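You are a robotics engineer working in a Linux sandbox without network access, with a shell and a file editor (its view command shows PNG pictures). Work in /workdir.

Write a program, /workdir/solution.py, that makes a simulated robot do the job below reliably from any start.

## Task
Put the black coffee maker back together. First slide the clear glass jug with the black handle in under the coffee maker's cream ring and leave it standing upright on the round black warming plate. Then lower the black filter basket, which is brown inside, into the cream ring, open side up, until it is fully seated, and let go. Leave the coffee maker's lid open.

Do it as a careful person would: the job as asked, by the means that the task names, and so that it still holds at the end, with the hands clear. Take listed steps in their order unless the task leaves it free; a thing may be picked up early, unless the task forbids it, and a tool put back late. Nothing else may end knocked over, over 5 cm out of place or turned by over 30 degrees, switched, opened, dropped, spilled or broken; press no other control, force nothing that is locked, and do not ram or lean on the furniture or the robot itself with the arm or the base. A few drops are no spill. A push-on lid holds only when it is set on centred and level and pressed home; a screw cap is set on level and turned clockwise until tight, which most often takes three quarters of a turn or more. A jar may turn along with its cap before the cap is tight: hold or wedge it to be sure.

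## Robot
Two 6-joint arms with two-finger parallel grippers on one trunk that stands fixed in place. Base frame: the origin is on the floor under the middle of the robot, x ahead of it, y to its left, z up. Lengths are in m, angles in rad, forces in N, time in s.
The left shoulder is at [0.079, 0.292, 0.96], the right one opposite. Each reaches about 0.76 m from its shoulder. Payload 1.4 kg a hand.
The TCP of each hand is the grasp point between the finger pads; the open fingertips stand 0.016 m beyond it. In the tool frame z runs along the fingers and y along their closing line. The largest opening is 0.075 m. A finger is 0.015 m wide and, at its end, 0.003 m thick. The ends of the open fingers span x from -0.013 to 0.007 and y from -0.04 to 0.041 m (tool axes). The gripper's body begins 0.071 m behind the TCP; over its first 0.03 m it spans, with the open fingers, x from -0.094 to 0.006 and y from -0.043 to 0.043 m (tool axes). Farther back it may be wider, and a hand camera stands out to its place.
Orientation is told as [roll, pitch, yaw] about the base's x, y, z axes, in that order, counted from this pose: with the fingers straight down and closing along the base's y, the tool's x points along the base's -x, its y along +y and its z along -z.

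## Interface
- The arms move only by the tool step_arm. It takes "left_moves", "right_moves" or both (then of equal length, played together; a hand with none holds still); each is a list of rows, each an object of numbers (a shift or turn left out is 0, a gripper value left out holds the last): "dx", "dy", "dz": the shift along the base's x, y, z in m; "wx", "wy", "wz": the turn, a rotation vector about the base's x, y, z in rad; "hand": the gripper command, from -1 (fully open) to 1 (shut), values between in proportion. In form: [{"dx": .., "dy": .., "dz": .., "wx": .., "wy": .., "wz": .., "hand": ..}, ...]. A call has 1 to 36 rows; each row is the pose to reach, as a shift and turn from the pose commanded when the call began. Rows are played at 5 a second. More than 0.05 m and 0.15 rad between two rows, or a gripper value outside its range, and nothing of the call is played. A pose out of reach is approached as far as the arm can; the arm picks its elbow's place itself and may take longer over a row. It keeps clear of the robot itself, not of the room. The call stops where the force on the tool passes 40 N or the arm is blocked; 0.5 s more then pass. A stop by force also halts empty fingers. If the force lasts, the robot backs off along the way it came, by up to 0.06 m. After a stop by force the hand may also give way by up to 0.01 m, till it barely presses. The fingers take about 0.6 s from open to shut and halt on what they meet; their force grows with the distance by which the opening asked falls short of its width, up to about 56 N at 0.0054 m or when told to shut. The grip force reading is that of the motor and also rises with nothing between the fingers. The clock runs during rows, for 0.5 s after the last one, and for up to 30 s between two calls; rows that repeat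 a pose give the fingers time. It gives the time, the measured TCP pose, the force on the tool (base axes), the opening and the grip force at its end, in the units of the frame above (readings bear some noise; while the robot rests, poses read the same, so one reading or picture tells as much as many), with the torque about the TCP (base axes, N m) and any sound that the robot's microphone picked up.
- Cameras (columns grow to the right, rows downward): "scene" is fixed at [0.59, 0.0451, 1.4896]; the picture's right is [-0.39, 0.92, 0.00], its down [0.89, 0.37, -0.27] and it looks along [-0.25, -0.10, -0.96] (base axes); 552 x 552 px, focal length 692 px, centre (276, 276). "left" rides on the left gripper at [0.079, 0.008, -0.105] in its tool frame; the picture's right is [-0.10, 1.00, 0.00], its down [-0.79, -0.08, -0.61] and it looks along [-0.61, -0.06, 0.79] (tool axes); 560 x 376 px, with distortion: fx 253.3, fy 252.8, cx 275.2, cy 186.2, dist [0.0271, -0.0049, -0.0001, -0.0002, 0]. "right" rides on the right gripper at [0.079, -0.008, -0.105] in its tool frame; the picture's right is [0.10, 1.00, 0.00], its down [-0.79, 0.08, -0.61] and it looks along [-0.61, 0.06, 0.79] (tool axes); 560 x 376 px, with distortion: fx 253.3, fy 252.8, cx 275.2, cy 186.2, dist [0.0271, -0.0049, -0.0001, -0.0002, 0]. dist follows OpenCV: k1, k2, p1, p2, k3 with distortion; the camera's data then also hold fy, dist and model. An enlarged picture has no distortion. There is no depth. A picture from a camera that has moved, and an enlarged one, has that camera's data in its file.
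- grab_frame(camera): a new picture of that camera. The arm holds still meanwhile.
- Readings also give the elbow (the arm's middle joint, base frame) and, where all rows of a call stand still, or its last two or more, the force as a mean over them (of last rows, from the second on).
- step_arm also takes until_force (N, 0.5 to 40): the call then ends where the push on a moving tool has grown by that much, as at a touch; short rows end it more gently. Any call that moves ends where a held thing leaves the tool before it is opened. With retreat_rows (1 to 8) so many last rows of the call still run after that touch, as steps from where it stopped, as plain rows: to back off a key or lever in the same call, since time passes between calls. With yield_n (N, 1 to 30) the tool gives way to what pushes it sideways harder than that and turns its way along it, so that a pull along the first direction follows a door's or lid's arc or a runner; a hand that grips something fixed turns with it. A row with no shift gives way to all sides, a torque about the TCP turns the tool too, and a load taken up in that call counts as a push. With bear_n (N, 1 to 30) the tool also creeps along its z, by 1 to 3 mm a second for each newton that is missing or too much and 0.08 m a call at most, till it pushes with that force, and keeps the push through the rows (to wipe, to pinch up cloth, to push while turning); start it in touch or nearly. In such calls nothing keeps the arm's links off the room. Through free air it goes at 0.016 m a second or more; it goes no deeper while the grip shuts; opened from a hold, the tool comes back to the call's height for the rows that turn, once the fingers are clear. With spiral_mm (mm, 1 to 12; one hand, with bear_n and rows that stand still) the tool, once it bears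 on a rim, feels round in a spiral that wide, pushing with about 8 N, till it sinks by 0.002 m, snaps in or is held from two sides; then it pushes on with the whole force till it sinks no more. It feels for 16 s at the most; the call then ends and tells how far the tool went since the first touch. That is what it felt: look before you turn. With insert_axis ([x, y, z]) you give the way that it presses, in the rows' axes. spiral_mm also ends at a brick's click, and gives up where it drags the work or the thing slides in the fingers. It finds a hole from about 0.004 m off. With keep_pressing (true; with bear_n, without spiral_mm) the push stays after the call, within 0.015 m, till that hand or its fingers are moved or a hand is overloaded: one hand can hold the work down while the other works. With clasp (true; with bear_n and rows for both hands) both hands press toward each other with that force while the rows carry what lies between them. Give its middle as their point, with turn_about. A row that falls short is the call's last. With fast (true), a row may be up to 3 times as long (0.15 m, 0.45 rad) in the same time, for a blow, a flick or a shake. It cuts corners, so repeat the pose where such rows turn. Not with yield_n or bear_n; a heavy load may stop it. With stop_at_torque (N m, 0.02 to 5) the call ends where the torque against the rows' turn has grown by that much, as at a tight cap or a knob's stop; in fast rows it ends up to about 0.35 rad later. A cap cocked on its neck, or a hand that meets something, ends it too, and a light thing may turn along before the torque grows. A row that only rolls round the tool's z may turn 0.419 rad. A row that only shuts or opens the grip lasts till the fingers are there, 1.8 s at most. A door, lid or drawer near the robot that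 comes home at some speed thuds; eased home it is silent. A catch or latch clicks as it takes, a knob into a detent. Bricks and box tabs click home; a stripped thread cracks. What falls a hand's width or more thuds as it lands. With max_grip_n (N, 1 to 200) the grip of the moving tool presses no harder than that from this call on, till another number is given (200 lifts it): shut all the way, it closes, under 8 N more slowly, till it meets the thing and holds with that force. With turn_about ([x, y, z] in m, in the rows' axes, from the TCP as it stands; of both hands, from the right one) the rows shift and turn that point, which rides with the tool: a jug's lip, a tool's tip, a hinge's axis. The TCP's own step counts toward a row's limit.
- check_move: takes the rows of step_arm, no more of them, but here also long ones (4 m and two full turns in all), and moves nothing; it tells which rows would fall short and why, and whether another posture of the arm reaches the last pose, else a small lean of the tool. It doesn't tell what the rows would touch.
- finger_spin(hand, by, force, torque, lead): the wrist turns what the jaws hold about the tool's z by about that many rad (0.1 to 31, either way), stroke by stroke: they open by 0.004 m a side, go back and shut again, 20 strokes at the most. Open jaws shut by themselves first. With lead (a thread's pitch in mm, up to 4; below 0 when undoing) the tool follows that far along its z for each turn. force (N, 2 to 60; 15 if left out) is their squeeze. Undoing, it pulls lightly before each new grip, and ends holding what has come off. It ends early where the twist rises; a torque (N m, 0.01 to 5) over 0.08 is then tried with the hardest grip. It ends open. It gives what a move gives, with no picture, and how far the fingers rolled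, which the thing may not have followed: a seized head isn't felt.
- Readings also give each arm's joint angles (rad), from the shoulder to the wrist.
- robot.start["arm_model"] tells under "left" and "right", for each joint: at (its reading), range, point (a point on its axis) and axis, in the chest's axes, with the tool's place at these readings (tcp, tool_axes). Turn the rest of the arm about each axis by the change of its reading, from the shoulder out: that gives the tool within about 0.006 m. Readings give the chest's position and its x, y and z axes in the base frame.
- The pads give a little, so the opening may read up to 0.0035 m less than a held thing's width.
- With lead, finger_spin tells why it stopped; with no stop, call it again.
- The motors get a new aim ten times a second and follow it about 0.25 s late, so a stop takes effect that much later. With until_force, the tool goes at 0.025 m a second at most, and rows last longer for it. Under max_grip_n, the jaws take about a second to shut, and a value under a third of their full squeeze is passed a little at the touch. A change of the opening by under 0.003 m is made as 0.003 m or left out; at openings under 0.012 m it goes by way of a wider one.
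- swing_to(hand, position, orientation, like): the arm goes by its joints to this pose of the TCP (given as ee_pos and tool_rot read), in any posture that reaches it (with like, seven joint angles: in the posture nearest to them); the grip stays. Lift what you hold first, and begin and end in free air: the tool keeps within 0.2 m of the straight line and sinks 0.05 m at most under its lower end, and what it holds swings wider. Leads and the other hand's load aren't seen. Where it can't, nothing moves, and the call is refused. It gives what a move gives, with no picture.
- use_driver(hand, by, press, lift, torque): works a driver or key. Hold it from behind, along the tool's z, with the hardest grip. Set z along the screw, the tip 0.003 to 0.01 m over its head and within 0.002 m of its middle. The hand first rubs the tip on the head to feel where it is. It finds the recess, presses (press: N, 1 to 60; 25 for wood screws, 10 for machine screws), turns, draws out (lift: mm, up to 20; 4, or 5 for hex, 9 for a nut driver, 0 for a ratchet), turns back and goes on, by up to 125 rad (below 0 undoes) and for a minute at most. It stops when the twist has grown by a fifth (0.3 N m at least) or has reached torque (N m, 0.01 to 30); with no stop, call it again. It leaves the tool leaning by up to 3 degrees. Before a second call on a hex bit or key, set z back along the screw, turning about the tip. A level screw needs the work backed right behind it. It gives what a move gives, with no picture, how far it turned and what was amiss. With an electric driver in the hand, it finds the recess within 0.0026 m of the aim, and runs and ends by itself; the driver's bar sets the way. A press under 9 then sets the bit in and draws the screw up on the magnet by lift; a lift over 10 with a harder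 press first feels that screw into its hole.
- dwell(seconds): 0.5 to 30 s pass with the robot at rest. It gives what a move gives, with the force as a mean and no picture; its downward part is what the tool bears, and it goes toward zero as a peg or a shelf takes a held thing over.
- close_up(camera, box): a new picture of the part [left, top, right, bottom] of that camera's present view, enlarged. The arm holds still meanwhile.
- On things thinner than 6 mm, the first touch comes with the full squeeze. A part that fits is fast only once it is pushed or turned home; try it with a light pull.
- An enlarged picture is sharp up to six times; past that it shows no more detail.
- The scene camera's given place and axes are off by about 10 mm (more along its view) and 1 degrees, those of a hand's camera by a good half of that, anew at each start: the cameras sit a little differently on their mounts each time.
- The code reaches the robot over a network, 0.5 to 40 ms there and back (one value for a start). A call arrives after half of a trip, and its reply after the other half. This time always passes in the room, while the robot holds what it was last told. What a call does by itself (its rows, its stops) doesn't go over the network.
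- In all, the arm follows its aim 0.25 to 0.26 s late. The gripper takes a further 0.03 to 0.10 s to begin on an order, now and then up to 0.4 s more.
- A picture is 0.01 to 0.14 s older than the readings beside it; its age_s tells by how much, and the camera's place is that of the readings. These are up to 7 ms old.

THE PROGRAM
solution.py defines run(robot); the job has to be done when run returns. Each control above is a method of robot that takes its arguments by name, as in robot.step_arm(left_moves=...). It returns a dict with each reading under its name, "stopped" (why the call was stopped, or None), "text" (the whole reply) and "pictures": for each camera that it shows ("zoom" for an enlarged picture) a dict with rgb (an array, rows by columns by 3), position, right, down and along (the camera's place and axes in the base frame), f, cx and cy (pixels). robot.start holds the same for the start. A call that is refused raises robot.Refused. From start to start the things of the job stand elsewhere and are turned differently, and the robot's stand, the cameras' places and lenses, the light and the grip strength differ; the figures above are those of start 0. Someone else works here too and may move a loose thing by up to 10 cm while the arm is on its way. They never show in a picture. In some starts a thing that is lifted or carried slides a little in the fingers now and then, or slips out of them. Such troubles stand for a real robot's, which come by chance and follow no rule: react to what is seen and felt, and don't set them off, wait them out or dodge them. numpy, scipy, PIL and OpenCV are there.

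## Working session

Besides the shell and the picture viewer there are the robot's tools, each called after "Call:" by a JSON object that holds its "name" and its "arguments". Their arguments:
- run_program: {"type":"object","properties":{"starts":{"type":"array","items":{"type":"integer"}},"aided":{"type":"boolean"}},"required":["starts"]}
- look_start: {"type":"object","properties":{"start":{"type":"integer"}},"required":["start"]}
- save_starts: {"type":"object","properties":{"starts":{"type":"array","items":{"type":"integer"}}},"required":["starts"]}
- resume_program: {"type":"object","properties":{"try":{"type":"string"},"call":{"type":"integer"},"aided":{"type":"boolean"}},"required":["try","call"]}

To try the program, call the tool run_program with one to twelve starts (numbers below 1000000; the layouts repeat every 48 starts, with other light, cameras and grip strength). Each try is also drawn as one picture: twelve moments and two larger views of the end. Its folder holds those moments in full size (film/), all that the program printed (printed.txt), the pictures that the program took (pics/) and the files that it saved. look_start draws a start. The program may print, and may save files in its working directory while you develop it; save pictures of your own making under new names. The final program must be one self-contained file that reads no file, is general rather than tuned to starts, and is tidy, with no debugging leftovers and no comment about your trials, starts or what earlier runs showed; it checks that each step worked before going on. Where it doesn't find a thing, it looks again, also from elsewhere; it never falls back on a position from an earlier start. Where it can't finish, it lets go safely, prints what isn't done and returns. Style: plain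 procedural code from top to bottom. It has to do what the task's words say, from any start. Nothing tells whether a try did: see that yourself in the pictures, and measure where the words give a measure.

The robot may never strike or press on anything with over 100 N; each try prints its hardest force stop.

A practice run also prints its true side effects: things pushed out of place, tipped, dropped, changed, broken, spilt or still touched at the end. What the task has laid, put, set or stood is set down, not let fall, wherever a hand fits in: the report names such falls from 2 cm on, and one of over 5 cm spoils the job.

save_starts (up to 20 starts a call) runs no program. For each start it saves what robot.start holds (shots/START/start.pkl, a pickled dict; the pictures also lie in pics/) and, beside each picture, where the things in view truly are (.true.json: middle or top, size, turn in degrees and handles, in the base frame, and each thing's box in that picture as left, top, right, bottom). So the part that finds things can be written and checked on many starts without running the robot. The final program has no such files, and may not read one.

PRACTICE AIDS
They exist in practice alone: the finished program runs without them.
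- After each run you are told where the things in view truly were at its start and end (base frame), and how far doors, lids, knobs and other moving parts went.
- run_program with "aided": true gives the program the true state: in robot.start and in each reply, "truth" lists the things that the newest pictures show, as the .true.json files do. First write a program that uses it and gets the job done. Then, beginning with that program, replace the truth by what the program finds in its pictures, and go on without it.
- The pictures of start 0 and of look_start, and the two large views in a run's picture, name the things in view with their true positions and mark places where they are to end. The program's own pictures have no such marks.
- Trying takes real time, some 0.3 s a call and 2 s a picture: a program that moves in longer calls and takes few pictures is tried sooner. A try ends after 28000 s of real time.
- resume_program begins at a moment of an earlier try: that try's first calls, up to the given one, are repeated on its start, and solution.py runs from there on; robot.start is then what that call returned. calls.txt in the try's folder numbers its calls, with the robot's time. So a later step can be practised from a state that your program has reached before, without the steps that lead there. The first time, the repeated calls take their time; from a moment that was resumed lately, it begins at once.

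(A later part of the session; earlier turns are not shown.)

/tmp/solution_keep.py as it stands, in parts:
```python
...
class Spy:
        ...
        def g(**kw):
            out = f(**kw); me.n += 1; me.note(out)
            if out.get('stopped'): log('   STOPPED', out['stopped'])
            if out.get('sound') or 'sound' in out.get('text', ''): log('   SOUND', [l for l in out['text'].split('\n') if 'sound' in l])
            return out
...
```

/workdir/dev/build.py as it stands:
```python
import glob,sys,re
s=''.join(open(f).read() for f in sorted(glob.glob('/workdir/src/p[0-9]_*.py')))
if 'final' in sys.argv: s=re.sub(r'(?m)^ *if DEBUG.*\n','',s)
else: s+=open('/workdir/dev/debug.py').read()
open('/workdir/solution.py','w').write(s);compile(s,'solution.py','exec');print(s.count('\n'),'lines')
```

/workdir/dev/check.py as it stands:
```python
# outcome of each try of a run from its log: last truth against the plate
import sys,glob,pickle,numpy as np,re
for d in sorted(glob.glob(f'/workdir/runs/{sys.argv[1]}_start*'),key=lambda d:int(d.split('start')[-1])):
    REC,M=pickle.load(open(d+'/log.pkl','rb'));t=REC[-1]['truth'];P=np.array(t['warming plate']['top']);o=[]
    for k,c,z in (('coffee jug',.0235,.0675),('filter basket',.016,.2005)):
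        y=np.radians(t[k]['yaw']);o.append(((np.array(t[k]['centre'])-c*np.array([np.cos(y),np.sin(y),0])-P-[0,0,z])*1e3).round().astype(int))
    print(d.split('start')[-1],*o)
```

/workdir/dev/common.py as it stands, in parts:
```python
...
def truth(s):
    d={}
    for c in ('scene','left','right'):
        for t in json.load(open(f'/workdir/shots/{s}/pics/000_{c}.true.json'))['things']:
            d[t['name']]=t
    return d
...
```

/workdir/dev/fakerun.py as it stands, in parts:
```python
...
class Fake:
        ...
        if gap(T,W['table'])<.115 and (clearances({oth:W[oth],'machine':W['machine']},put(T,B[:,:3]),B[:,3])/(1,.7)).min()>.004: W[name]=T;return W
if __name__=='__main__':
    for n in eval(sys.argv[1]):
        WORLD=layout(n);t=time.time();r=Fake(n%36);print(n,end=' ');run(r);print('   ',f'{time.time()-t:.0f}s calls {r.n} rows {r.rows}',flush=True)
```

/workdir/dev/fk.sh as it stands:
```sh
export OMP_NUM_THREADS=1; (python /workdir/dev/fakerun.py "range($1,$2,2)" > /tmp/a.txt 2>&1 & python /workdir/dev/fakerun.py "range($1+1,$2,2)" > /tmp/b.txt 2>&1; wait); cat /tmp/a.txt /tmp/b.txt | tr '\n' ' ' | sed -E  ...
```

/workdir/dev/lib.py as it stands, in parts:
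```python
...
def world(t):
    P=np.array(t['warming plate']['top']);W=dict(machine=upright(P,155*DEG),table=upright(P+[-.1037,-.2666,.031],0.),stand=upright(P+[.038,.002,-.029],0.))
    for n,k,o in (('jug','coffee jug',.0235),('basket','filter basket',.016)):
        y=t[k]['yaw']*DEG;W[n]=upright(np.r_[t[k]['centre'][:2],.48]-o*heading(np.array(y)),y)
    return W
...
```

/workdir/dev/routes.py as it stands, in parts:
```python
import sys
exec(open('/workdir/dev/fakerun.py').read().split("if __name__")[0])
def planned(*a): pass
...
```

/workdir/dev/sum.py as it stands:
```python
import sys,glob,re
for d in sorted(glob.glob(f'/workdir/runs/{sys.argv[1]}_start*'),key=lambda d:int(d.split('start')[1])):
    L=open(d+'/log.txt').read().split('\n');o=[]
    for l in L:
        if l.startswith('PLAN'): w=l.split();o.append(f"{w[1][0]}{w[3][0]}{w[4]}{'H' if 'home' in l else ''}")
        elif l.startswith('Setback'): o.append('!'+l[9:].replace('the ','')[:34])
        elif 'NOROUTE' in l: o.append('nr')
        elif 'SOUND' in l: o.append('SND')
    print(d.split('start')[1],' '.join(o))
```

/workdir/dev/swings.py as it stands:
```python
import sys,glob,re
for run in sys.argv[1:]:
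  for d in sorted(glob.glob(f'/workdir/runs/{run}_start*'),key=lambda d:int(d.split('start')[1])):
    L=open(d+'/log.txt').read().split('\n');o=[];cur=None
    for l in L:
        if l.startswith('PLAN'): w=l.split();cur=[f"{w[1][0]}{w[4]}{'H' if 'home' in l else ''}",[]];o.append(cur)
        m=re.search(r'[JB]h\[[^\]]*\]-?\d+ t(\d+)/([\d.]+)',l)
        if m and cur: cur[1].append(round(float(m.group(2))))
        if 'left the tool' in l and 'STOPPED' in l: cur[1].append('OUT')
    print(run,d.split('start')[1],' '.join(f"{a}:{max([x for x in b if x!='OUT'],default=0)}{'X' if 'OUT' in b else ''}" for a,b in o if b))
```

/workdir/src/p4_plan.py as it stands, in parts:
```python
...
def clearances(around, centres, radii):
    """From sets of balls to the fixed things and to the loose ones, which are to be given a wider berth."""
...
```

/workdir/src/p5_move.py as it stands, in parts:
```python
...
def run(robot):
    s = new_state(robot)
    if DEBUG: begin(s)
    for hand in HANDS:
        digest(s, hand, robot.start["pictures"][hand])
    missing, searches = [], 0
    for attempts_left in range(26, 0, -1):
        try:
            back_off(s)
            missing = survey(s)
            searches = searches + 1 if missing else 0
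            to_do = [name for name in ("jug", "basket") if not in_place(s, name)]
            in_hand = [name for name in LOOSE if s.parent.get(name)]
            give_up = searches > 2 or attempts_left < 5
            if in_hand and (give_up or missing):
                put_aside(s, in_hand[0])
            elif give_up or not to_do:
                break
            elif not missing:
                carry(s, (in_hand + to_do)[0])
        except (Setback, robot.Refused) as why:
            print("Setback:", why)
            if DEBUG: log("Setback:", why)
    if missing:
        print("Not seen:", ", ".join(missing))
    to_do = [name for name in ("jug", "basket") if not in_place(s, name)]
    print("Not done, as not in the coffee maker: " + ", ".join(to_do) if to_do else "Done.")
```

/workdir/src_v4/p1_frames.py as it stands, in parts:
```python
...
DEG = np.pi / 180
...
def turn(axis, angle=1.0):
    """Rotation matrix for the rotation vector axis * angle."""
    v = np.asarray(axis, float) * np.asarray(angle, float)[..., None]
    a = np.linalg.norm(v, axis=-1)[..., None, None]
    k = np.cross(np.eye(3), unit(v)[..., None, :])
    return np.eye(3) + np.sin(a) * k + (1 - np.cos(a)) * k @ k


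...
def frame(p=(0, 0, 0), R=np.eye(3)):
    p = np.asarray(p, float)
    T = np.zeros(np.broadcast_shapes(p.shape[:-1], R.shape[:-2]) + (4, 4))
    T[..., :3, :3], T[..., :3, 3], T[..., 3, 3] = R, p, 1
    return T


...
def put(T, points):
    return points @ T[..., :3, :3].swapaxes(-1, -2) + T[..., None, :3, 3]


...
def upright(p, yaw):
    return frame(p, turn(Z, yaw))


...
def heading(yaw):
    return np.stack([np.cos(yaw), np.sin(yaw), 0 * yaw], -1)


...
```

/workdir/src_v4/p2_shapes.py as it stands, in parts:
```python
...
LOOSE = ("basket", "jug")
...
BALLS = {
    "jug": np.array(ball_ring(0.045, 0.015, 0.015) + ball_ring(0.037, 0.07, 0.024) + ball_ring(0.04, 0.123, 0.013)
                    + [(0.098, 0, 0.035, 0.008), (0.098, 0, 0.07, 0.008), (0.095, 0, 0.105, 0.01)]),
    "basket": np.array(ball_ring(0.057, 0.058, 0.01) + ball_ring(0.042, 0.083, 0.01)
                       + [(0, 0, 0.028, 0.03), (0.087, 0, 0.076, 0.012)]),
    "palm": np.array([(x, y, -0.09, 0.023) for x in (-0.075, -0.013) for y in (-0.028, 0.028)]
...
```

View /workdir/view/o.png

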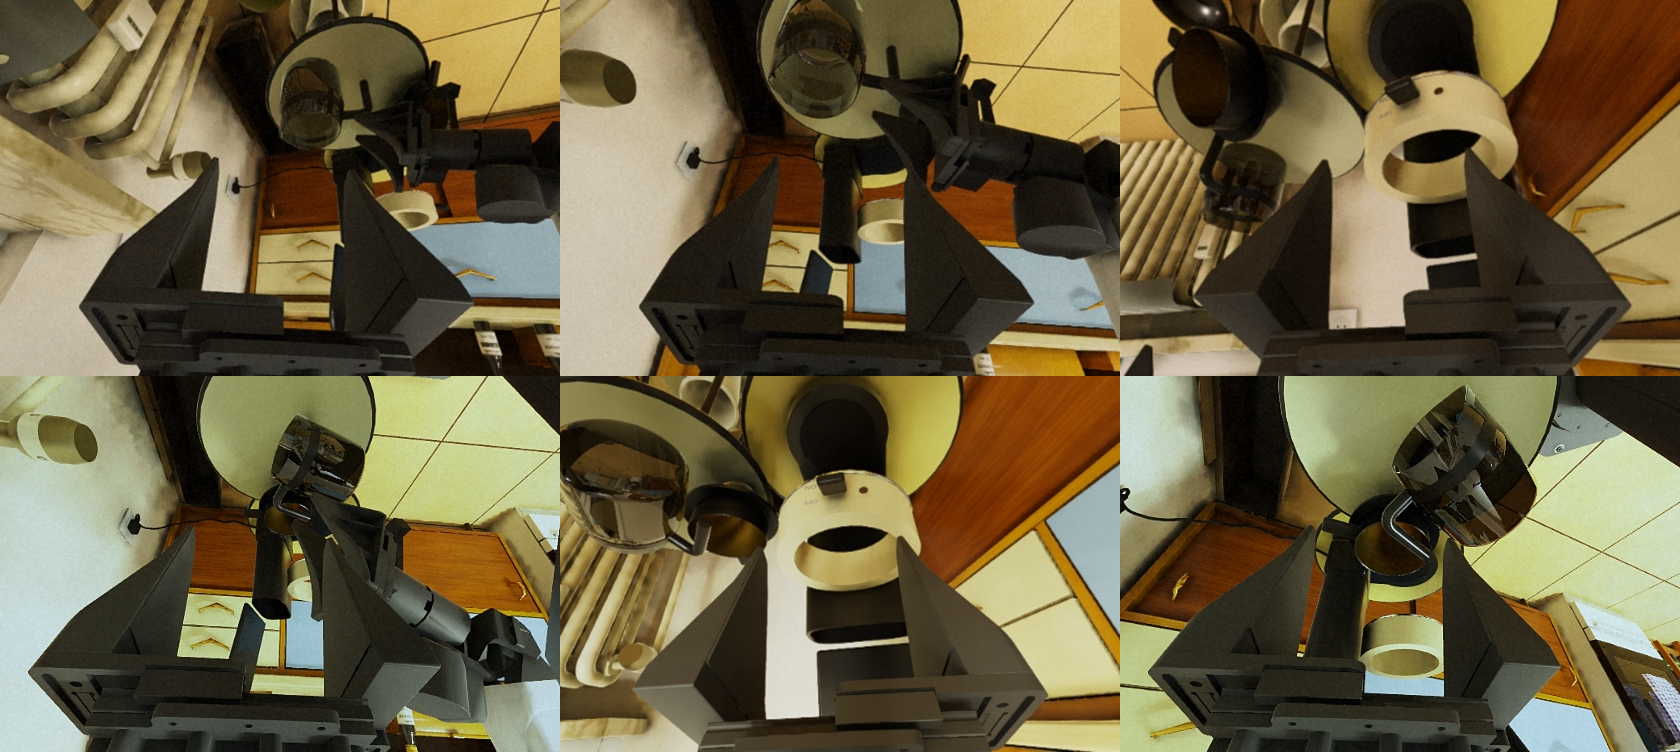

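```bash
cd /workdir; cat > dev/lying.py <<'E'
import sys
exec(open('/workdir/dev/fakerun.py').read().split("if __name__")[0])
def lying_layout(n):
    W=world(truth(n%36));g=np.random.default_rng(n);name=LOOSE[n%2];oth=LOOSE[1-n%2]
    if name=='basket' and n%4==0: W['jug']=W['machine']@upright((0,0,0),50*DEG*g.choice([-1,1]))
    while True:
        R=turn(Z,g.uniform(0,7))@turn(Y,(54 if name=='basket' else 90)*DEG)@turn(Z,g.uniform(0,7))
        c=W['table'][:3,3]+heading(np.array(g.uniform(0,7)))*.11*g.uniform()**.5
        p=c-R@(0,0,.05);p[2]=.48+(.021 if name=='basket' else .059);T=frame(p,R);B=BALLS[name]
        if (put(T,B[:,:3])[:,2]-B[:,3]).min()>.472 and clearances({oth:W[oth],'machine':W['machine']},put(T,B[:,:3]),B[:,3]).min()>.003: W[name]=T;return W,name
for n in eval(sys.argv[1]):
    WORLD,name=lying_layout(n);t=time.time();r=Fake(n%36);T=WORLD[name];print(n,name[0],f'{np.degrees(np.arctan2(T[1,2],T[0,2])):.0f}',end=' ');run(r);print('   ',f'{time.time()-t:.0f}s calls {r.n} rows {r.rows}',flush=True)
E
export OMP_NUM_THREADS=1; (timeout 560 python dev/lying.py "range(0,40,2)" > /tmp/a.txt 2>&1 & timeout 560 python dev/lying.py "range(1,40,2)" > /tmp/b.txt 2>&1; wait); cat /tmp/a.txt /tmp/b.txt | tr '\n' ' ' | sed -E 's/rows [0-9]+ /\n/g' | sed 's/Setback: //g' | tr -s ' ' | cut -c1-200
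```

```text
0 b 6 [b inf l az60 p48 ] there is no way to carry the basket [b inf l az60 p48 ] there is no way to carry the basket [b inf l az60 p48 ] there is no way to carry the basket [b inf l az60 p48 ] there 
2 b 174 [j 4.5 r az0 p64 -> [ 4 -8] 180] [j 1.1 l az0 p25 ] [b 0.8 l az-120 p48 ] Done. 12s calls 59 
4 b -155 [b 0.8 l az180 p62 ] Done. 4s calls 22 
6 b -144 [j 4.4 r az0 p64 -> [ 8 -4] -135] [j 1.4 r az0 p30 ] [b inf l az60 p48 ] there is no way to carry the basket [b inf l az60 p48 ] there is no way to carry the basket [b inf l az60 p48 ] there 
8 b 36 [b inf l az60 p48 ] there is no way to carry the basket [b inf l az60 p48 ] there is no way to carry the basket [b inf l az60 p48 ] there is no way to carry the basket [b inf l az60 p48 ] there
10 b 58 [j 4.8 r az150 p72 -> [ 4 -8] 150] [j 0.8 l az0 p30 ] [b inf l az60 p48 ] there is no way to carry the basket [b inf l az60 p48 ] there is no way to carry the basket [b inf l az60 p48 ] there 
12 b 20 [b inf l az60 p48 ] there is no way to carry the basket [b inf l az60 p48 ] there is no way to carry the basket [b inf l az60 p48 ] there is no way to carry the basket [b inf l az60 p48 ] ther
14 b -101 [j 5.2 r az0 p64 -> [ 0 -8] 165] [j 0.7 l az0 p25 ] [b 3.2 r az180 p76 -> [-4 4] 75] [b 0.4 l az90 p62 ] Done. 18s calls 75 
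16 b 173 [b 1.3 l az90 p48 ] Done. 5s calls 23 
18 b -169 [j 4.1 r az0 p40 -> [ 4 -8] 165] [j 1.1 l az0 p30 ] [b 0.7 l az60 p62 ] Done. 14s calls 59 
20 b -175 [b 0.7 l az60 p62 ] Done. 5s calls 23 
22 b 147 [j 3.8 l az0 p52 -> [-8 4] 90] [j 0.5 l az0 p20 ] [b 0.4 l az60 p62 ] Done. 13s calls 58 
24 b 163 [b inf l az60 p48 ] there is no way to carry the basket [b inf l az60 p48 ] there is no way to carry the basket [b inf l az60 p48 ] there is no way to carry the basket [b inf l az60 p48 ] the
26 b -163 [j 3.4 l az0 p64 -> [-4 -4] 90] [j 0.5 l az0 p20 ] [b 0.7 l az60 p62 ] Done. 14s calls 58 
28 b -5 [b inf l az60 p48 ] there is no way to carry the basket [b inf l az60 p48 ] there is no way to carry the basket [b inf l az60 p48 ] there is no way to carry the basket [b inf l az60 p48 ] ther
30 b 95 [j 1.5 r az0 p30 ] [b inf l az60 p48 ] there is no way to carry the basket [b inf l az60 p48 ] there is no way to carry the basket [b inf l az60 p48 ] there is no way to carry the basket [b in
32 b -130 [b inf l az60 p48 ] there is no way to carry the basket [b inf l az60 p48 ] there is no way to carry the basket [b inf l az60 p48 ] there is no way to carry the basket [b inf l az60 p48 ] th
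34 b 5 [j 4.7 r az90 p60 -> [ 4 -4] 105] [j 0.9 l az0 p25 ] [b 4.1 r az90 p48 -> [-4 0] 45] [b 0.4 l az90 p62 ] Done. 15s calls 74 
36 b -155 [b 0.8 l az-60 p48 ] Done. 4s calls 22 
38 b -65 [j 3.6 r az0 p40 -> [ 4 -8] 180] [j 0.6 l az0 p25 ] [b 3.2 r az-60 p62 -> [-4 4] 135] [b 0.4 l az60 p62 ] Done. 16s calls 74 
1 j -59 [b 7.5 r az150 p76 -> [8 0] 120] [j inf l az0 p20 ] there is no way to carry the jug [b 10.8 r az-150 p62 -> [4 4] 120] [j inf l az0 p20 ] there is no way to carry the jug [b 7.9 r az-150 p48 
3 j 173 [b 7.1 l az60 p62 -> [-8 4] 75] [j inf l az0 p20 ] there is no way to carry the jug [b 8.5 l az60 p76 -> [-4 4] 120] [j inf l az0 p20 ] there is no way to carry the jug [b 5.3 r az60 p76 -> [-
5 j -137 [b 4.4 l az-60 p62 -> [-8 4] 60] [j inf l az0 p20 ] there is no way to carry the jug [b 4.9 l az60 p76 -> [-8 0] 150] [j inf l az0 p20 ] there is no way to carry the jug [b 4.9 l az90 p62 -> 
7 j -10 [b 11.5 l az-60 p62 -> [4 4] 135] [j inf l az0 p20 ] there is no way to carry the jug [b 11.1 r az-60 p62 -> [-4 8] 135] [j inf l az0 p20 ] there is no way to carry the jug [b 11.8 l az-90 p62
9 j -97 [b 8.0 l az90 p62 -> [-8 4] 120] [j 7.0 r az0 p25 -> [ 4 -8] 165] [j 1.7 l az0 p30 ] [b 0.4 l az60 p62 ] Done. 18s calls 76 
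11 j -91 [j 3.8 r az0 p25 -> [ 0 -8] 165] [j 0.5 l az0 p25 ] [b 0.7 l az-120 p62 ] Done. 13s calls 59 
13 j -95 [b 8.4 l az-90 p62 -> [-8 4] 120] [j inf l az0 p20 ] there is no way to carry the jug [b 13.1 l az60 p62 -> [-8 4] 120] [j inf l az0 p20 ] there is no way to carry the jug [b 13.1 l az60 p76 
15 j -131 [b 6.7 l az-90 p62 -> [-8 4] 120] [j inf l az0 p20 ] there is no way to carry the jug [b 11.4 l az60 p62 -> [-8 4] 120] [j inf l az0 p20 ] there is no way to carry the jug [b 11.4 l az60 p76
17 j -133 [b 7.6 r az-90 p62 -> [-8 4] 150] [j inf l az0 p20 ] there is no way to carry the jug [b 11.9 l az-120 p62 -> [-4 8] -165] [j inf l az0 p20 ] there is no way to carry the jug [b 7.4 l az-90 
19 j 164 [b 10.7 l az-90 p62 -> [-4 8] 135] [j inf l az0 p20 ] there is no way to carry the jug [b 14.1 l az-60 p62 -> [0 8] 135] [j inf l az0 p20 ] there is no way to carry the jug [b 11.5 l az-60 p7
```

```bash
cd /workdir; python dev/build.py; bash dev/fk.sh 0 72
```

```text
1518 lines
72
```

Call:
{"name": "run_program", "arguments": {"starts": [48,49,50,52,53,54,55,56,57,58,59,60], "aided": true}}

```text
start 48: the program ran to its end; ended at 202 s after 125 calls; force stops 0; side effects: none; picture: runs/025_start48/film.png
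truly, at the start (base frame, m): coffee jug middle [0.421, -0.201, 0.547], turned -135.0 degrees; warming plate top [0.556, 0.168, 0.449], turned -115.0 degrees; filter basket middle [0.5, -0.035, 0.526], turned 143.0 degrees; basket holder top [0.556, 0.168, 0.603], turned -115.0 degrees; coffee maker switch middle [0.478, 0.204, 0.639], turned to 0.0 degrees (shut 0.0, open 50.0); coffee maker lid middle [0.713, 0.094, 0.819], turned to 100.0 degrees (shut 0.0, open 100.0); radiator valve middle [0.584, -0.357, 0.668], turned to 0.0 degrees (shut 0.0, open 250.0)
truly, at the end (base frame, m): coffee jug middle [0.537, 0.154, 0.517], turned -151.0 degrees; filter basket middle [0.546, 0.176, 0.65], turned 144.0 degrees; basket holder top [0.556, 0.168, 0.603], turned -115.0 degrees; coffee maker switch middle [0.478, 0.204, 0.639], turned to 0.0 degrees (shut 0.0, open 50.0); radiator valve middle [0.584, -0.357, 0.668], turned to 0.0 degrees (shut 0.0, open 250.0); high side table middle [0.453, -0.099, 0.239], turned -135.0 degrees; coffee maker lid middle [0.713, 0.094, 0.819], turned to 100.0 degrees (shut 0.0, open 100.0); coffee maker middle [0.592, 0.151, 0.561], turned -115.0 degrees; low side table middle [0.594, 0.17, 0.209], turned -135.0 degrees
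truly, parts that move: coffee maker switch turns from 0 (shut) to 50 (open) degrees: 0 at the start, 0 to 0 on the way, 0 at the end; coffee maker lid turns from 0 (shut) to 100 (open) degrees: 100 at the start, 100 to 100 on the way, 100 at the end; radiator valve turns from 0 (shut) to 250 (open) degrees: 0 at the start, 0 to 0 on the way, 0 at the end
Done.
real 374 cpu 46

start 49: the program ran to its end; ended at 298 s after 182 calls; force stops 0; side effects: none; picture: runs/025_start49/film.png
truly, at the start (base frame, m): coffee jug middle [0.421, -0.201, 0.547], turned -135.0 degrees; warming plate top [0.556, 0.168, 0.449], turned -115.0 degrees; filter basket middle [0.476, -0.014, 0.526], turned 140.0 degrees; basket holder top [0.556, 0.168, 0.603], turned -115.0 degrees; coffee maker switch middle [0.478, 0.204, 0.639], turned to 0.0 degrees (shut 0.0, open 50.0); coffee maker lid middle [0.713, 0.094, 0.819], turned to 100.0 degrees (shut 0.0, open 100.0); radiator valve middle [0.584, -0.357, 0.668], turned to 0.0 degrees (shut 0.0, open 250.0); high side table middle [0.453, -0.099, 0.239], turned -135.0 degrees; coffee maker middle [0.592, 0.151, 0.561], turned -115.0 degrees
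truly, at the end (base frame, m): coffee jug middle [0.544, 0.185, 0.517], turned 125.0 degrees; filter basket middle [0.545, 0.174, 0.65], turned 151.0 degrees; basket holder top [0.556, 0.168, 0.603], turned -115.0 degrees; coffee maker switch middle [0.478, 0.204, 0.639], turned to 0.0 degrees (shut 0.0, open 50.0); radiator valve middle [0.584, -0.357, 0.668], turned to 0.0 degrees (shut 0.0, open 250.0); high side table middle [0.453, -0.099, 0.239], turned -135.0 degrees; coffee maker lid middle [0.713, 0.094, 0.819], turned to 100.0 degrees (shut 0.0, open 100.0); coffee maker middle [0.592, 0.151, 0.561], turned -115.0 degrees; low side table middle [0.594, 0.17, 0.209], turned -135.0 degrees
truly, parts that move: coffee maker switch turns from 0 (shut) to 50 (open) degrees: 0 at the start, 0 to 0 on the way, 0 at the end; coffee maker lid turns from 0 (shut) to 100 (open) degrees: 100 at the start, 100 to 100 on the way, 100 at the end; radiator valve turns from 0 (shut) to 250 (open) degrees: 0 at the start, 0 to 0 on the way, 0 at the end
Setback: the jug is not where it was
Setback: the jug cannot be set down as it is held now
Done.
real 573 cpu 69

start 50: the program ran to its end; ended at 241 s after 144 calls; force stops 0; side effects: none; picture: runs/025_start50/film.png
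truly, at the start (base frame, m): coffee jug middle [0.457, -0.165, 0.547], turned -135.0 degrees; warming plate top [0.591, 0.203, 0.449], turned -115.0 degrees; filter basket middle [0.416, -0.004, 0.526], turned -138.0 degrees; basket holder top [0.591, 0.203, 0.603], turned -115.0 degrees; coffee maker switch middle [0.514, 0.239, 0.639], turned to 0.0 degrees (shut 0.0, open 50.0); coffee maker lid middle [0.748, 0.13, 0.819], turned to 100.0 degrees (shut 0.0, open 100.0); radiator valve middle [0.619, -0.322, 0.668], turned to 0.0 degrees (shut 0.0, open 250.0)
truly, at the end (base frame, m): coffee jug middle [0.572, 0.193, 0.517], turned -160.0 degrees; filter basket middle [0.584, 0.213, 0.65], turned 142.0 degrees; coffee maker switch middle [0.514, 0.239, 0.639], turned to 0.0 degrees (shut 0.0, open 50.0); radiator valve middle [0.619, -0.322, 0.668], turned to 0.0 degrees (shut 0.0, open 250.0); high side table middle [0.488, -0.064, 0.239], turned -135.0 degrees; coffee maker middle [0.628, 0.186, 0.561], turned -115.0 degrees; coffee maker lid middle [0.748, 0.13, 0.819], turned to 100.0 degrees (shut 0.0, open 100.0); low side table middle [0.629, 0.205, 0.209], turned -135.0 degrees
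truly, parts that move: coffee maker switch turns from 0 (shut) to 50 (open) degrees: 0 at the start, 0 to 0 on the way, 0 at the end; coffee maker lid turns from 0 (shut) to 100 (open) degrees: 100 at the start, 100 to 100 on the way, 100 at the end; radiator valve turns from 0 (shut) to 250 (open) degrees: 0 at the start, 0 to 0 on the way, 0 at the end
Setback: the jug is not where it was
Setback: the right arm fell 0.043 m short
Done.
real 518 cpu 61

start 52: the program ran to its end; ended at 315 s after 162 calls; force stops 0; side effects: coffee jug tipped; coffee jug was dropped, not set down; coffee jug was let fall 8 cm into its place; picture: runs/025_start52/film.png
truly, at the start (base frame, m): coffee jug middle [0.54, -0.155, 0.547], turned 41.0 degrees; warming plate top [0.556, 0.168, 0.449], turned -115.0 degrees; filter basket middle [0.421, -0.046, 0.526], turned 47.0 degrees; basket holder top [0.556, 0.168, 0.603], turned -115.0 degrees; coffee maker switch middle [0.478, 0.204, 0.639], turned to 0.0 degrees (shut 0.0, open 50.0); coffee maker lid middle [0.713, 0.094, 0.819], turned to 100.0 degrees (shut 0.0, open 100.0); radiator valve middle [0.584, -0.357, 0.668], turned to 0.0 degrees (shut 0.0, open 250.0); coffee maker middle [0.592, 0.151, 0.561], turned -115.0 degrees
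truly, at the end (base frame, m): coffee jug middle [0.419, -0.082, 0.527], turned 67.0 degrees; warming plate top [0.556, 0.168, 0.449], turned -115.0 degrees; filter basket middle [0.34, 0.348, 0.04], turned -71.0 degrees; coffee maker switch middle [0.478, 0.204, 0.639], turned to 0.0 degrees (shut 0.0, open 50.0); high side table middle [0.453, -0.099, 0.239], turned -135.0 degrees; coffee maker middle [0.592, 0.151, 0.561], turned -115.0 degrees; coffee maker lid middle [0.713, 0.094, 0.819], turned to 100.0 degrees (shut 0.0, open 100.0); low side table middle [0.594, 0.17, 0.209], turned -135.0 degrees
truly, parts that move: coffee maker switch turns from 0 (shut) to 50 (open) degrees: 0 at the start, 0 to 0 on the way, 0 at the end; coffee maker lid turns from 0 (shut) to 100 (open) degrees: 100 at the start, 100 to 100 on the way, 100 at the end; radiator valve turns from 0 (shut) to 250 (open) degrees: 0 at the start, 0 to 0 on the way, 0 at the end
Setback: stopped in row 5 (left hand): the held thing left the tool; the commanded pose is now the measured one
Setback: stopped in row 4 (left hand): the held thing left the tool; the commanded pose is now the measured one
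Not seen: basket, jug
Not done, as not in the coffee maker: jug, basket
real 813 cpu 96

start 53: the program ran to its end; ended at 271 s after 163 calls; force stops 0; side effects: none; picture: runs/025_start53/film.png
truly, at the start (base frame, m): coffee jug middle [0.397, -0.196, 0.547], turned -47.0 degrees; warming plate top [0.556, 0.168, 0.449], turned -115.0 degrees; filter basket middle [0.481, -0.024, 0.526], turned 133.0 degrees; basket holder top [0.556, 0.168, 0.603], turned -115.0 degrees; coffee maker switch middle [0.478, 0.204, 0.639], turned to 0.0 degrees (shut 0.0, open 50.0); radiator valve middle [0.584, -0.357, 0.668], turned to 0.0 degrees (shut 0.0, open 250.0); coffee maker lid middle [0.713, 0.094, 0.819], turned to 100.0 degrees (shut 0.0, open 100.0); high side table middle [0.453, -0.099, 0.239], turned -135.0 degrees
truly, at the end (base frame, m): coffee jug middle [0.538, 0.158, 0.517], turned -155.0 degrees; filter basket middle [0.544, 0.176, 0.65], turned 151.0 degrees; basket holder top [0.556, 0.168, 0.603], turned -115.0 degrees; coffee maker switch middle [0.478, 0.204, 0.639], turned to 0.0 degrees (shut 0.0, open 50.0); radiator valve middle [0.584, -0.357, 0.668], turned to 0.0 degrees (shut 0.0, open 250.0); high side table middle [0.453, -0.099, 0.239], turned -135.0 degrees; coffee maker lid middle [0.713, 0.094, 0.819], turned to 100.0 degrees (shut 0.0, open 100.0); coffee maker middle [0.592, 0.151, 0.561], turned -115.0 degrees; low side table middle [0.594, 0.17, 0.209], turned -135.0 degrees
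truly, parts that move: coffee maker switch turns from 0 (shut) to 50 (open) degrees: 0 at the start, 0 to 0 on the way, 0 at the end; radiator valve turns from 0 (shut) to 250 (open) degrees: 0 at the start, 0 to 0 on the way, 0 at the end; coffee maker lid turns from 0 (shut) to 100 (open) degrees: 100 at the start, 100 to 100 on the way, 100 at the end
Setback: no clear way for the jug
Done.
real 494 cpu 57

start 54: the program ran to its end; ended at 206 s after 130 calls; force stops 0; side effects: none; picture: runs/025_start54/film.png
truly, at the start (base frame, m): coffee jug middle [0.514, -0.266, 0.547], turned -119.0 degrees; warming plate top [0.556, 0.097, 0.449], turned -115.0 degrees; filter basket middle [0.4, -0.103, 0.526], turned -131.0 degrees; basket holder top [0.556, 0.097, 0.603], turned -115.0 degrees; coffee maker switch middle [0.478, 0.133, 0.639], turned to 0.0 degrees (shut 0.0, open 50.0); coffee maker lid middle [0.713, 0.024, 0.819], turned to 100.0 degrees (shut 0.0, open 100.0); radiator valve middle [0.584, -0.428, 0.668], turned to 0.0 degrees (shut 0.0, open 250.0); coffee maker middle [0.592, 0.08, 0.561], turned -115.0 degrees; high side table middle [0.453, -0.17, 0.239], turned -135.0 degrees
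truly, at the end (base frame, m): coffee jug middle [0.536, 0.085, 0.517], turned -161.0 degrees; filter basket middle [0.54, 0.095, 0.65], turned -171.0 degrees; basket holder top [0.556, 0.097, 0.603], turned -115.0 degrees; coffee maker switch middle [0.478, 0.133, 0.639], turned to 0.0 degrees (shut 0.0, open 50.0); high side table middle [0.453, -0.17, 0.239], turned -135.0 degrees; radiator valve middle [0.584, -0.428, 0.668], turned to 0.0 degrees (shut 0.0, open 250.0); coffee maker middle [0.592, 0.08, 0.561], turned -115.0 degrees; coffee maker lid middle [0.713, 0.024, 0.819], turned to 100.0 degrees (shut 0.0, open 100.0); low side table middle [0.594, 0.099, 0.209], turned -135.0 degrees
truly, parts that move: coffee maker switch turns from 0 (shut) to 50 (open) degrees: 0 at the start, 0 to 0 on the way, 0 at the end; coffee maker lid turns from 0 (shut) to 100 (open) degrees: 100 at the start, 100 to 100 on the way, 100 at the end; radiator valve turns from 0 (shut) to 250 (open) degrees: 0 at the start, 0 to 0 on the way, 0 at the end
Setback: the basket cannot be set down as it is held now
Done.
real 391 cpu 47

start 55: the program ran to its end; ended at 210 s after 131 calls; force stops 0; side effects: none; picture: runs/025_start55/film.png
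truly, at the start (base frame, m): coffee jug middle [0.522, -0.175, 0.547], turned 41.0 degrees; warming plate top [0.556, 0.168, 0.449], turned -115.0 degrees; filter basket middle [0.416, -0.021, 0.526], turned 138.0 degrees; basket holder top [0.556, 0.168, 0.603], turned -115.0 degrees; floor cloth middle [0.305, -0.672, 0.695], its own corners [[0.4, -0.492, 0.656], [0.125, -0.768, 0.658], [0.222, -0.865, 0.706], [0.497, -0.588, 0.706]], 84% lying open; coffee maker switch middle [0.478, 0.204, 0.639], turned to 0.0 degrees (shut 0.0, open 50.0); radiator valve middle [0.584, -0.357, 0.668], turned to 0.0 degrees (shut 0.0, open 250.0); coffee maker lid middle [0.713, 0.094, 0.819], turned to 100.0 degrees (shut 0.0, open 100.0); coffee maker middle [0.592, 0.151, 0.561], turned -115.0 degrees
truly, at the end (base frame, m): coffee jug middle [0.537, 0.156, 0.517], turned -156.0 degrees; filter basket middle [0.547, 0.173, 0.65], turned 150.0 degrees; basket holder top [0.556, 0.168, 0.603], turned -115.0 degrees; coffee maker switch middle [0.478, 0.204, 0.639], turned to 0.0 degrees (shut 0.0, open 50.0); radiator valve middle [0.584, -0.357, 0.668], turned to 0.0 degrees (shut 0.0, open 250.0); high side table middle [0.453, -0.099, 0.239], turned -135.0 degrees; coffee maker lid middle [0.713, 0.094, 0.819], turned to 100.0 degrees (shut 0.0, open 100.0); coffee maker middle [0.592, 0.151, 0.561], turned -115.0 degrees; low side table middle [0.594, 0.17, 0.209], turned -135.0 degrees
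truly, parts that move: coffee maker switch turns from 0 (shut) to 50 (open) degrees: 0 at the start, 0 to 0 on the way, 0 at the end; radiator valve turns from 0 (shut) to 250 (open) degrees: 0 at the start, 0 to 0 on the way, 0 at the end; coffee maker lid turns from 0 (shut) to 100 (open) degrees: 100 at the start, 100 to 100 on the way, 100 at the end
Done.
real 377 cpu 43

start 56: the program ran to its end; ended at 219 s after 138 calls; force stops 0; side effects: none; picture: runs/025_start56/film.png
truly, at the start (base frame, m): coffee jug middle [0.484, -0.195, 0.547], turned 45.0 degrees; warming plate top [0.556, 0.168, 0.449], turned -115.0 degrees; filter basket middle [0.455, -0.025, 0.526], turned -135.0 degrees; basket holder top [0.556, 0.168, 0.603], turned -115.0 degrees; coffee maker switch middle [0.478, 0.204, 0.639], turned to 0.0 degrees (shut 0.0, open 50.0); coffee maker lid middle [0.713, 0.094, 0.819], turned to 100.0 degrees (shut 0.0, open 100.0); radiator valve middle [0.584, -0.357, 0.668], turned to 0.0 degrees (shut 0.0, open 250.0); coffee maker middle [0.592, 0.151, 0.561], turned -115.0 degrees; high side table middle [0.453, -0.099, 0.239], turned -135.0 degrees
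truly, at the end (base frame, m): coffee jug middle [0.534, 0.157, 0.517], turned -161.0 degrees; filter basket middle [0.543, 0.174, 0.65], turned 155.0 degrees; basket holder top [0.556, 0.168, 0.603], turned -115.0 degrees; coffee maker switch middle [0.478, 0.204, 0.639], turned to 0.0 degrees (shut 0.0, open 50.0); radiator valve middle [0.584, -0.357, 0.668], turned to 0.0 degrees (shut 0.0, open 250.0); high side table middle [0.453, -0.099, 0.239], turned -135.0 degrees; coffee maker lid middle [0.713, 0.094, 0.819], turned to 100.0 degrees (shut 0.0, open 100.0); coffee maker middle [0.592, 0.151, 0.561], turned -115.0 degrees; low side table middle [0.594, 0.17, 0.209], turned -135.0 degrees
truly, parts that move: coffee maker switch turns from 0 (shut) to 50 (open) degrees: 0 at the start, 0 to 0 on the way, 0 at the end; coffee maker lid turns from 0 (shut) to 100 (open) degrees: 100 at the start, 100 to 100 on the way, 100 at the end; radiator valve turns from 0 (shut) to 250 (open) degrees: 0 at the start, 0 to 0 on the way, 0 at the end
Done.
real 421 cpu 46

start 57: the program ran to its end; ended at 253 s after 142 calls; force stops 0; side effects: none; picture: runs/025_start57/film.png
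truly, at the start (base frame, m): coffee jug middle [0.476, -0.221, 0.547], turned 56.0 degrees; warming plate top [0.556, 0.168, 0.449], turned -115.0 degrees; filter basket middle [0.399, -0.062, 0.526], turned 52.0 degrees; basket holder top [0.556, 0.168, 0.603], turned -115.0 degrees; coffee maker switch middle [0.478, 0.204, 0.639], turned to 0.0 degrees (shut 0.0, open 50.0); radiator valve middle [0.584, -0.357, 0.668], turned to 0.0 degrees (shut 0.0, open 250.0); coffee maker lid middle [0.713, 0.094, 0.819], turned to 100.0 degrees (shut 0.0, open 100.0); high side table middle [0.453, -0.099, 0.239], turned -135.0 degrees
truly, at the end (base frame, m): coffee jug middle [0.538, 0.152, 0.517], turned -150.0 degrees; filter basket middle [0.503, -0.192, 0.52], turned 36.0 degrees; coffee maker switch middle [0.478, 0.204, 0.639], turned to 0.0 degrees (shut 0.0, open 50.0); coffee maker middle [0.592, 0.151, 0.561], turned -115.0 degrees; high side table middle [0.453, -0.099, 0.239], turned -135.0 degrees; coffee maker lid middle [0.713, 0.094, 0.819], turned to 100.0 degrees (shut 0.0, open 100.0); low side table middle [0.594, 0.17, 0.209], turned -135.0 degrees
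truly, parts that move: coffee maker switch turns from 0 (shut) to 50 (open) degrees: 0 at the start, 0 to 0 on the way, 0 at the end; radiator valve turns from 0 (shut) to 250 (open) degrees: 0 at the start, 0 to 0 on the way, 0 at the end; coffee maker lid turns from 0 (shut) to 100 (open) degrees: 100 at the start, 100 to 100 on the way, 100 at the end
Setback: the basket is not seen where it was
Not seen: basket
Not done, as not in the coffee maker: basket
real 578 cpu 64

start 58: the program ran to its end; ended at 688 s after 383 calls; force stops 0; side effects: coffee jug tipped; coffee jug on the floor; coffee jug was dropped, not set down; picture: runs/025_start58/film.png
truly, at the start (base frame, m): coffee jug middle [0.543, -0.167, 0.547], turned 30.0 degrees; warming plate top [0.556, 0.168, 0.449], turned -115.0 degrees; filter basket middle [0.455, -0.025, 0.526], turned -135.0 degrees; basket holder top [0.556, 0.168, 0.603], turned -115.0 degrees; floor cloth middle [0.305, -0.672, 0.695], its own corners [[0.4, -0.492, 0.656], [0.125, -0.768, 0.658], [0.222, -0.865, 0.706], [0.497, -0.588, 0.706]], 84% lying open; jar candle middle [0.332, -0.771, 0.857], turned -135.0 degrees; coffee maker switch middle [0.478, 0.204, 0.639], turned to 0.0 degrees (shut 0.0, open 50.0); radiator valve middle [0.584, -0.357, 0.668], turned to 0.0 degrees (shut 0.0, open 250.0); coffee maker lid middle [0.713, 0.094, 0.819], turned to 100.0 degrees (shut 0.0, open 100.0)
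truly, at the end (base frame, m): coffee jug middle [0.279, -0.718, 0.068], turned -167.0 degrees; warming plate top [0.556, 0.168, 0.449], turned -115.0 degrees; filter basket middle [0.458, -0.019, 0.526], turned -162.0 degrees; coffee maker switch middle [0.478, 0.204, 0.639], turned to 0.0 degrees (shut 0.0, open 50.0); radiator valve middle [0.584, -0.357, 0.668], turned to 0.0 degrees (shut 0.0, open 250.0); high side table middle [0.453, -0.099, 0.239], turned -135.0 degrees; coffee maker middle [0.592, 0.151, 0.561], turned -115.0 degrees; coffee maker lid middle [0.713, 0.094, 0.819], turned to 100.0 degrees (shut 0.0, open 100.0); low side table middle [0.594, 0.17, 0.209], turned -135.0 degrees
truly, parts that move: coffee maker switch turns from 0 (shut) to 50 (open) degrees: 0 at the start, 0 to 0 on the way, 0 at the end; radiator valve turns from 0 (shut) to 250 (open) degrees: 0 at the start, 0 to 0 on the way, 0 at the end; coffee maker lid turns from 0 (shut) to 100 (open) degrees: 100 at the start, 100 to 100 on the way, 100 at the end
Setback: the jug has slid in the fingers
Setback: the jug cannot be set down as it is held now
Setback: the jug is not where it was
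Setback: the jug has slid in the fingers
Setback: stopped in row 5 (left hand): the held thing left the tool; the commanded pose is now the measured one
Setback: stopped in row 8 (left hand): the held thing left the tool; the commanded pose is now the measured one
Setback: stopped in row 5 (left hand): the held thing left the tool; the commanded pose is now the measured one
Not seen: jug
Not done, as not in the coffee maker: jug, basket
real 1332 cpu 165

start 59: the program ran to its end; ended at 215 s after 138 calls; force stops 0; side effects: none; picture: runs/025_start59/film.png
truly, at the start (base frame, m): coffee jug middle [0.603, -0.176, 0.547], turned -48.0 degrees; warming plate top [0.627, 0.168, 0.449], turned -115.0 degrees; filter basket middle [0.526, -0.025, 0.526], turned -135.0 degrees; basket holder top [0.627, 0.168, 0.603], turned -115.0 degrees; floor cloth middle [0.376, -0.672, 0.695], its own corners [[0.471, -0.492, 0.656], [0.195, -0.768, 0.658], [0.293, -0.865, 0.706], [0.568, -0.588, 0.706]], 84% lying open; jar candle middle [0.403, -0.771, 0.857], turned -135.0 degrees; coffee maker switch middle [0.549, 0.204, 0.639], turned to 0.0 degrees (shut 0.0, open 50.0); radiator valve middle [0.654, -0.357, 0.668], turned to 0.0 degrees (shut 0.0, open 250.0); coffee maker lid middle [0.784, 0.094, 0.819], turned to 100.0 degrees (shut 0.0, open 100.0)
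truly, at the end (base frame, m): coffee jug middle [0.605, 0.157, 0.517], turned -161.0 degrees; filter basket middle [0.616, 0.159, 0.65], turned -154.0 degrees; basket holder top [0.627, 0.168, 0.603], turned -115.0 degrees; coffee maker switch middle [0.549, 0.204, 0.639], turned to 0.0 degrees (shut 0.0, open 50.0); radiator valve middle [0.654, -0.357, 0.668], turned to 0.0 degrees (shut 0.0, open 250.0); high side table middle [0.523, -0.099, 0.239], turned -135.0 degrees; coffee maker middle [0.663, 0.151, 0.561], turned -115.0 degrees; coffee maker lid middle [0.784, 0.094, 0.819], turned to 100.0 degrees (shut 0.0, open 100.0); low side table middle [0.665, 0.17, 0.209], turned -135.0 degrees
truly, parts that move: coffee maker switch turns from 0 (shut) to 50 (open) degrees: 0 at the start, 0 to 0 on the way, 0 at the end; radiator valve turns from 0 (shut) to 250 (open) degrees: 0 at the start, 0 to 0 on the way, 0 at the end; coffee maker lid turns from 0 (shut) to 100 (open) degrees: 100 at the start, 100 to 100 on the way, 100 at the end
Done.
real 436 cpu 46

start 60: the program ran to its end; ended at 197 s after 124 calls; force stops 0; side effects: none; picture: runs/025_start60/film.png
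truly, at the start (base frame, m): coffee jug middle [0.552, -0.146, 0.547], turned 35.0 degrees; warming plate top [0.556, 0.168, 0.449], turned -115.0 degrees; filter basket middle [0.405, -0.041, 0.526], turned 133.0 degrees; basket holder top [0.556, 0.168, 0.603], turned -115.0 degrees; coffee maker switch middle [0.478, 0.204, 0.639], turned to 0.0 degrees (shut 0.0, open 50.0); radiator valve middle [0.584, -0.357, 0.668], turned to 0.0 degrees (shut 0.0, open 250.0); coffee maker lid middle [0.713, 0.094, 0.819], turned to 100.0 degrees (shut 0.0, open 100.0); high side table middle [0.453, -0.099, 0.239], turned -135.0 degrees
truly, at the end (base frame, m): coffee jug middle [0.537, 0.156, 0.517], turned -155.0 degrees; filter basket middle [0.546, 0.175, 0.65], turned 148.0 degrees; basket holder top [0.556, 0.168, 0.603], turned -115.0 degrees; coffee maker switch middle [0.478, 0.204, 0.639], turned to 0.0 degrees (shut 0.0, open 50.0); radiator valve middle [0.584, -0.357, 0.668], turned to 0.0 degrees (shut 0.0, open 250.0); high side table middle [0.453, -0.099, 0.239], turned -135.0 degrees; coffee maker lid middle [0.713, 0.094, 0.819], turned to 100.0 degrees (shut 0.0, open 100.0); coffee maker middle [0.592, 0.151, 0.561], turned -115.0 degrees; low side table middle [0.594, 0.17, 0.209], turned -135.0 degrees
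truly, parts that move: coffee maker switch turns from 0 (shut) to 50 (open) degrees: 0 at the start, 0 to 0 on the way, 0 at the end; radiator valve turns from 0 (shut) to 250 (open) degrees: 0 at the start, 0 to 0 on the way, 0 at the end; coffee maker lid turns from 0 (shut) to 100 (open) degrees: 100 at the start, 100 to 100 on the way, 100 at the end
Done.
real 394 cpu 41
```

```bash
cd /workdir; python dev/sum.py 025; python dev/swings.py 025; python dev/check.py 025 | tr '\n' ' '; echo; grep -n -B7 -A6 "STOPPED" runs/025_start52/log.txt | cut -c1-130
```

```text
48 jr#8 jl#4H bl#4H
49 jr#8 jl#0H !jug is not where it was jl#7 jl#1H !jug cannot be set down as it is he jl#1H bl#4H
50 jr#6 !jug is not where it was jr#7 !right arm fell 0.043 m short jr#7 jl#4H bl#4H
52 jr#31 jl#4H !stopped in row 5 (left hand): held jr#8 jl#4H !stopped in row 4 (left hand): held
53 jr#10 jl#2H !no clear way for jug jl#2 jl#4H bl#4H
54 jr#8 jl#4H bl#37H !basket cannot be set down as it is bl#37H
55 jr#31 jl#4H bl#4H
56 jr#31 jl#4H bl#43H
57 jr#26 jl#4H bl#10H !basket is not seen where it was
58 jr#38 jl#4H jl#4H !jug has slid in fingers jl#4H !jug cannot be set down as it is he jl#0H jl#0H !jug is not where it was jl#2H !jug has slid in fingers jl#0H jl#4H jl#2H !stopped in row 5 (left hand): held jl#6 jl#5H jl#0H !stopped in row 8 (left hand): held jl#5H !stopped in row 5 (left hand): held
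59 jr#34 jl#2H bl#37H
60 jr#32 jl#4H bl#4H
025 48 j#8:2 j#4H:4 b#4H:3
025 49 j#8:2 j#7:1 j#1H:4 j#1H:8 b#4H:2
025 50 j#7:3 j#7:1 j#4H:8 b#4H:3
025 52 j#31:3 j#4H:0X j#8:1 j#4H:1X
025 53 j#10:3 j#2H:1 j#2:2 j#4H:2 b#4H:2
025 54 j#8:3 j#4H:3 b#37H:9 b#37H:1
025 55 j#31:9 j#4H:4 b#4H:2
025 56 j#31:3 j#4H:2 b#43H:1
025 57 j#26:2 j#4H:3
025 58 j#38:1 j#4H:1 j#4H:19 j#4H:20 j#0H:26 j#2H:34 j#0H:32 j#4H:8 j#2H:1X j#6:1 j#5H:1 j#0H:0X j#5H:1X
025 59 j#34:3 j#2H:2 b#37H:1
025 60 j#32:3 j#4H:2 b#4H:2
48 [ 2 -3  1] [ 3 -1  1] 49 [ 1 -2  1] [ 3 -2  1] 50 [ 3 -2  1] [6 0 1] 52 [-146 -272   11] [-221  195 -610] 53 [3 0 1] [2 0 1] 54 [ 2 -4  1] [0 1 1] 55 [ 2 -2  1] [ 5 -3  1] 56 [ 0 -3  1] [ 2 -1  1] 57 [ 2 -4  1] [ -66 -369 -130] 58 [-254 -881 -448] [ -83 -182 -124] 59 [ 0 -3  1] [ 3 -2  1] 60 [ 2 -2  1] [ 4 -1  1] 
48-  m l8 [ 1 -3  7] 0.7 F [-3  4  5] w 0.044 
49-L20 c47 l F0.78/62/39 b- j0.87/131/30 M[-4 4]-1 J[-4 6 1]0 t0/0 B[-4 7 0]1 t0/0
50-  m l2 [ 1 -1  2] 0.3 F [-1  2  4] w 0.044 
51-  m l2 [ 0 -1  0] 0.3 F [-2  6  6] w 0.044 
52-  m l8 [ 2  0 -2] 0.5 F [ 0  2 -2] w 0.0144 
53-L21 c52 r F0.81/374/95 b- j0.85/195/18 M[-4 4]-1 Jh[-7 6 1]-0 t1/0 B[-4 7 0]1 t0/0
54-L22 c53 l F0.87/73/42 b- j0.81/106/20 M[-4 4]-1 Jh[-3 5 2]-1 t0/0 B[-4 8 0]1 t0/0
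55:   STOPPED stopped in row 5 (left hand): the held thing left the tool; the commanded pose is now the measured one
56-Setback: stopped in row 5 (left hand): the held thing left the tool; the commanded pose is now the measured one
57-  m l7 [-1 -1 -4] 0.6 F [ 3 -5 -5] w 0.044 
58-  m r13 [-1  1 -3] 0.5 F [ 1  0 -2] w 0.075 
59-L23 c58 r F0.76/314/53 b0.88/142/0 j0.87/231/50 M[-4 5]-1 J[-7 8 0]-0 t0/0 B[-5 11 0]1 t0/0
60-  m l17 [-4  5  1] 0.5 F [-1  0 -2] w 0.075 
61-L24 c60 l F0.73/298/45 b0.71/79/16 j0.63/43/0 M[-4 5]-0 J[-11 8 0]0 t0/0 B[-8 8 0]0 t0/0
--
105-  m l2 [ 1  4 -1] 0.6 F [ 1 -1 -3] w 0.044 
106-  m l2 [0 0 2] 0.3 F [ 2 -4 -6] w 0.044 
107-  m l8 [ 2 -5  4] 0.9 F [ 3 -4 -8] w 0.0143 
108-L41 c108 r F0.82/355/74 b- j0.81/173/16 M[-5 5]-0 Jh[-8 7 1]-0 t1/1 B[-6 8 1]1 t0/0
109-L42 c109 l F0.87/73/47 b- j0.82/113/29 M[-5 5]-1 Jh[-8 7 0]-0 t1/1 B[-6 8 1]1 t0/0
110-  m l9 [2 1 2] 0.5 F [ 2  0 -4] w 0.0143 
111-L43 c111 l F0.90/138/121 b- j0.82/113/29 M[-5 5]-1 Jh[-5 7 1]-0 t1/1 B[-7 8 1]1 t0/0
112:   STOPPED stopped in row 4 (left hand): the held thing left the tool; the commanded pose is now the measured one
113-Setback: stopped in row 4 (left hand): the held thing left the tool; the commanded pose is now the measured one
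114-  m l7 [-1  3 -5] 0.4 F [ 2 -4 -2] w 0.0444 
115-  m r12 [-1  0  3] 0.7 F [1 0 0] w 0.075 
116-L44 c116 r F0.83/503/142 b0.40/-33/0 j0.28/-126/-12 M[-5 5]-1 J[ 60 -38 20]117 t0/90 B[ 75 -386 487]119 t0/55
117-  m l16 [-1  0  1] 0.2 F [-2  0  2] w 0.075 
118-L45 c118 l F0.71/260/52 b0.28/-75/-16 j0.16/-168/-8 M[-5 5]-0 J[ 60 -38 20]117 t0/90 B[ 75 -386 487]119 t0/55
```

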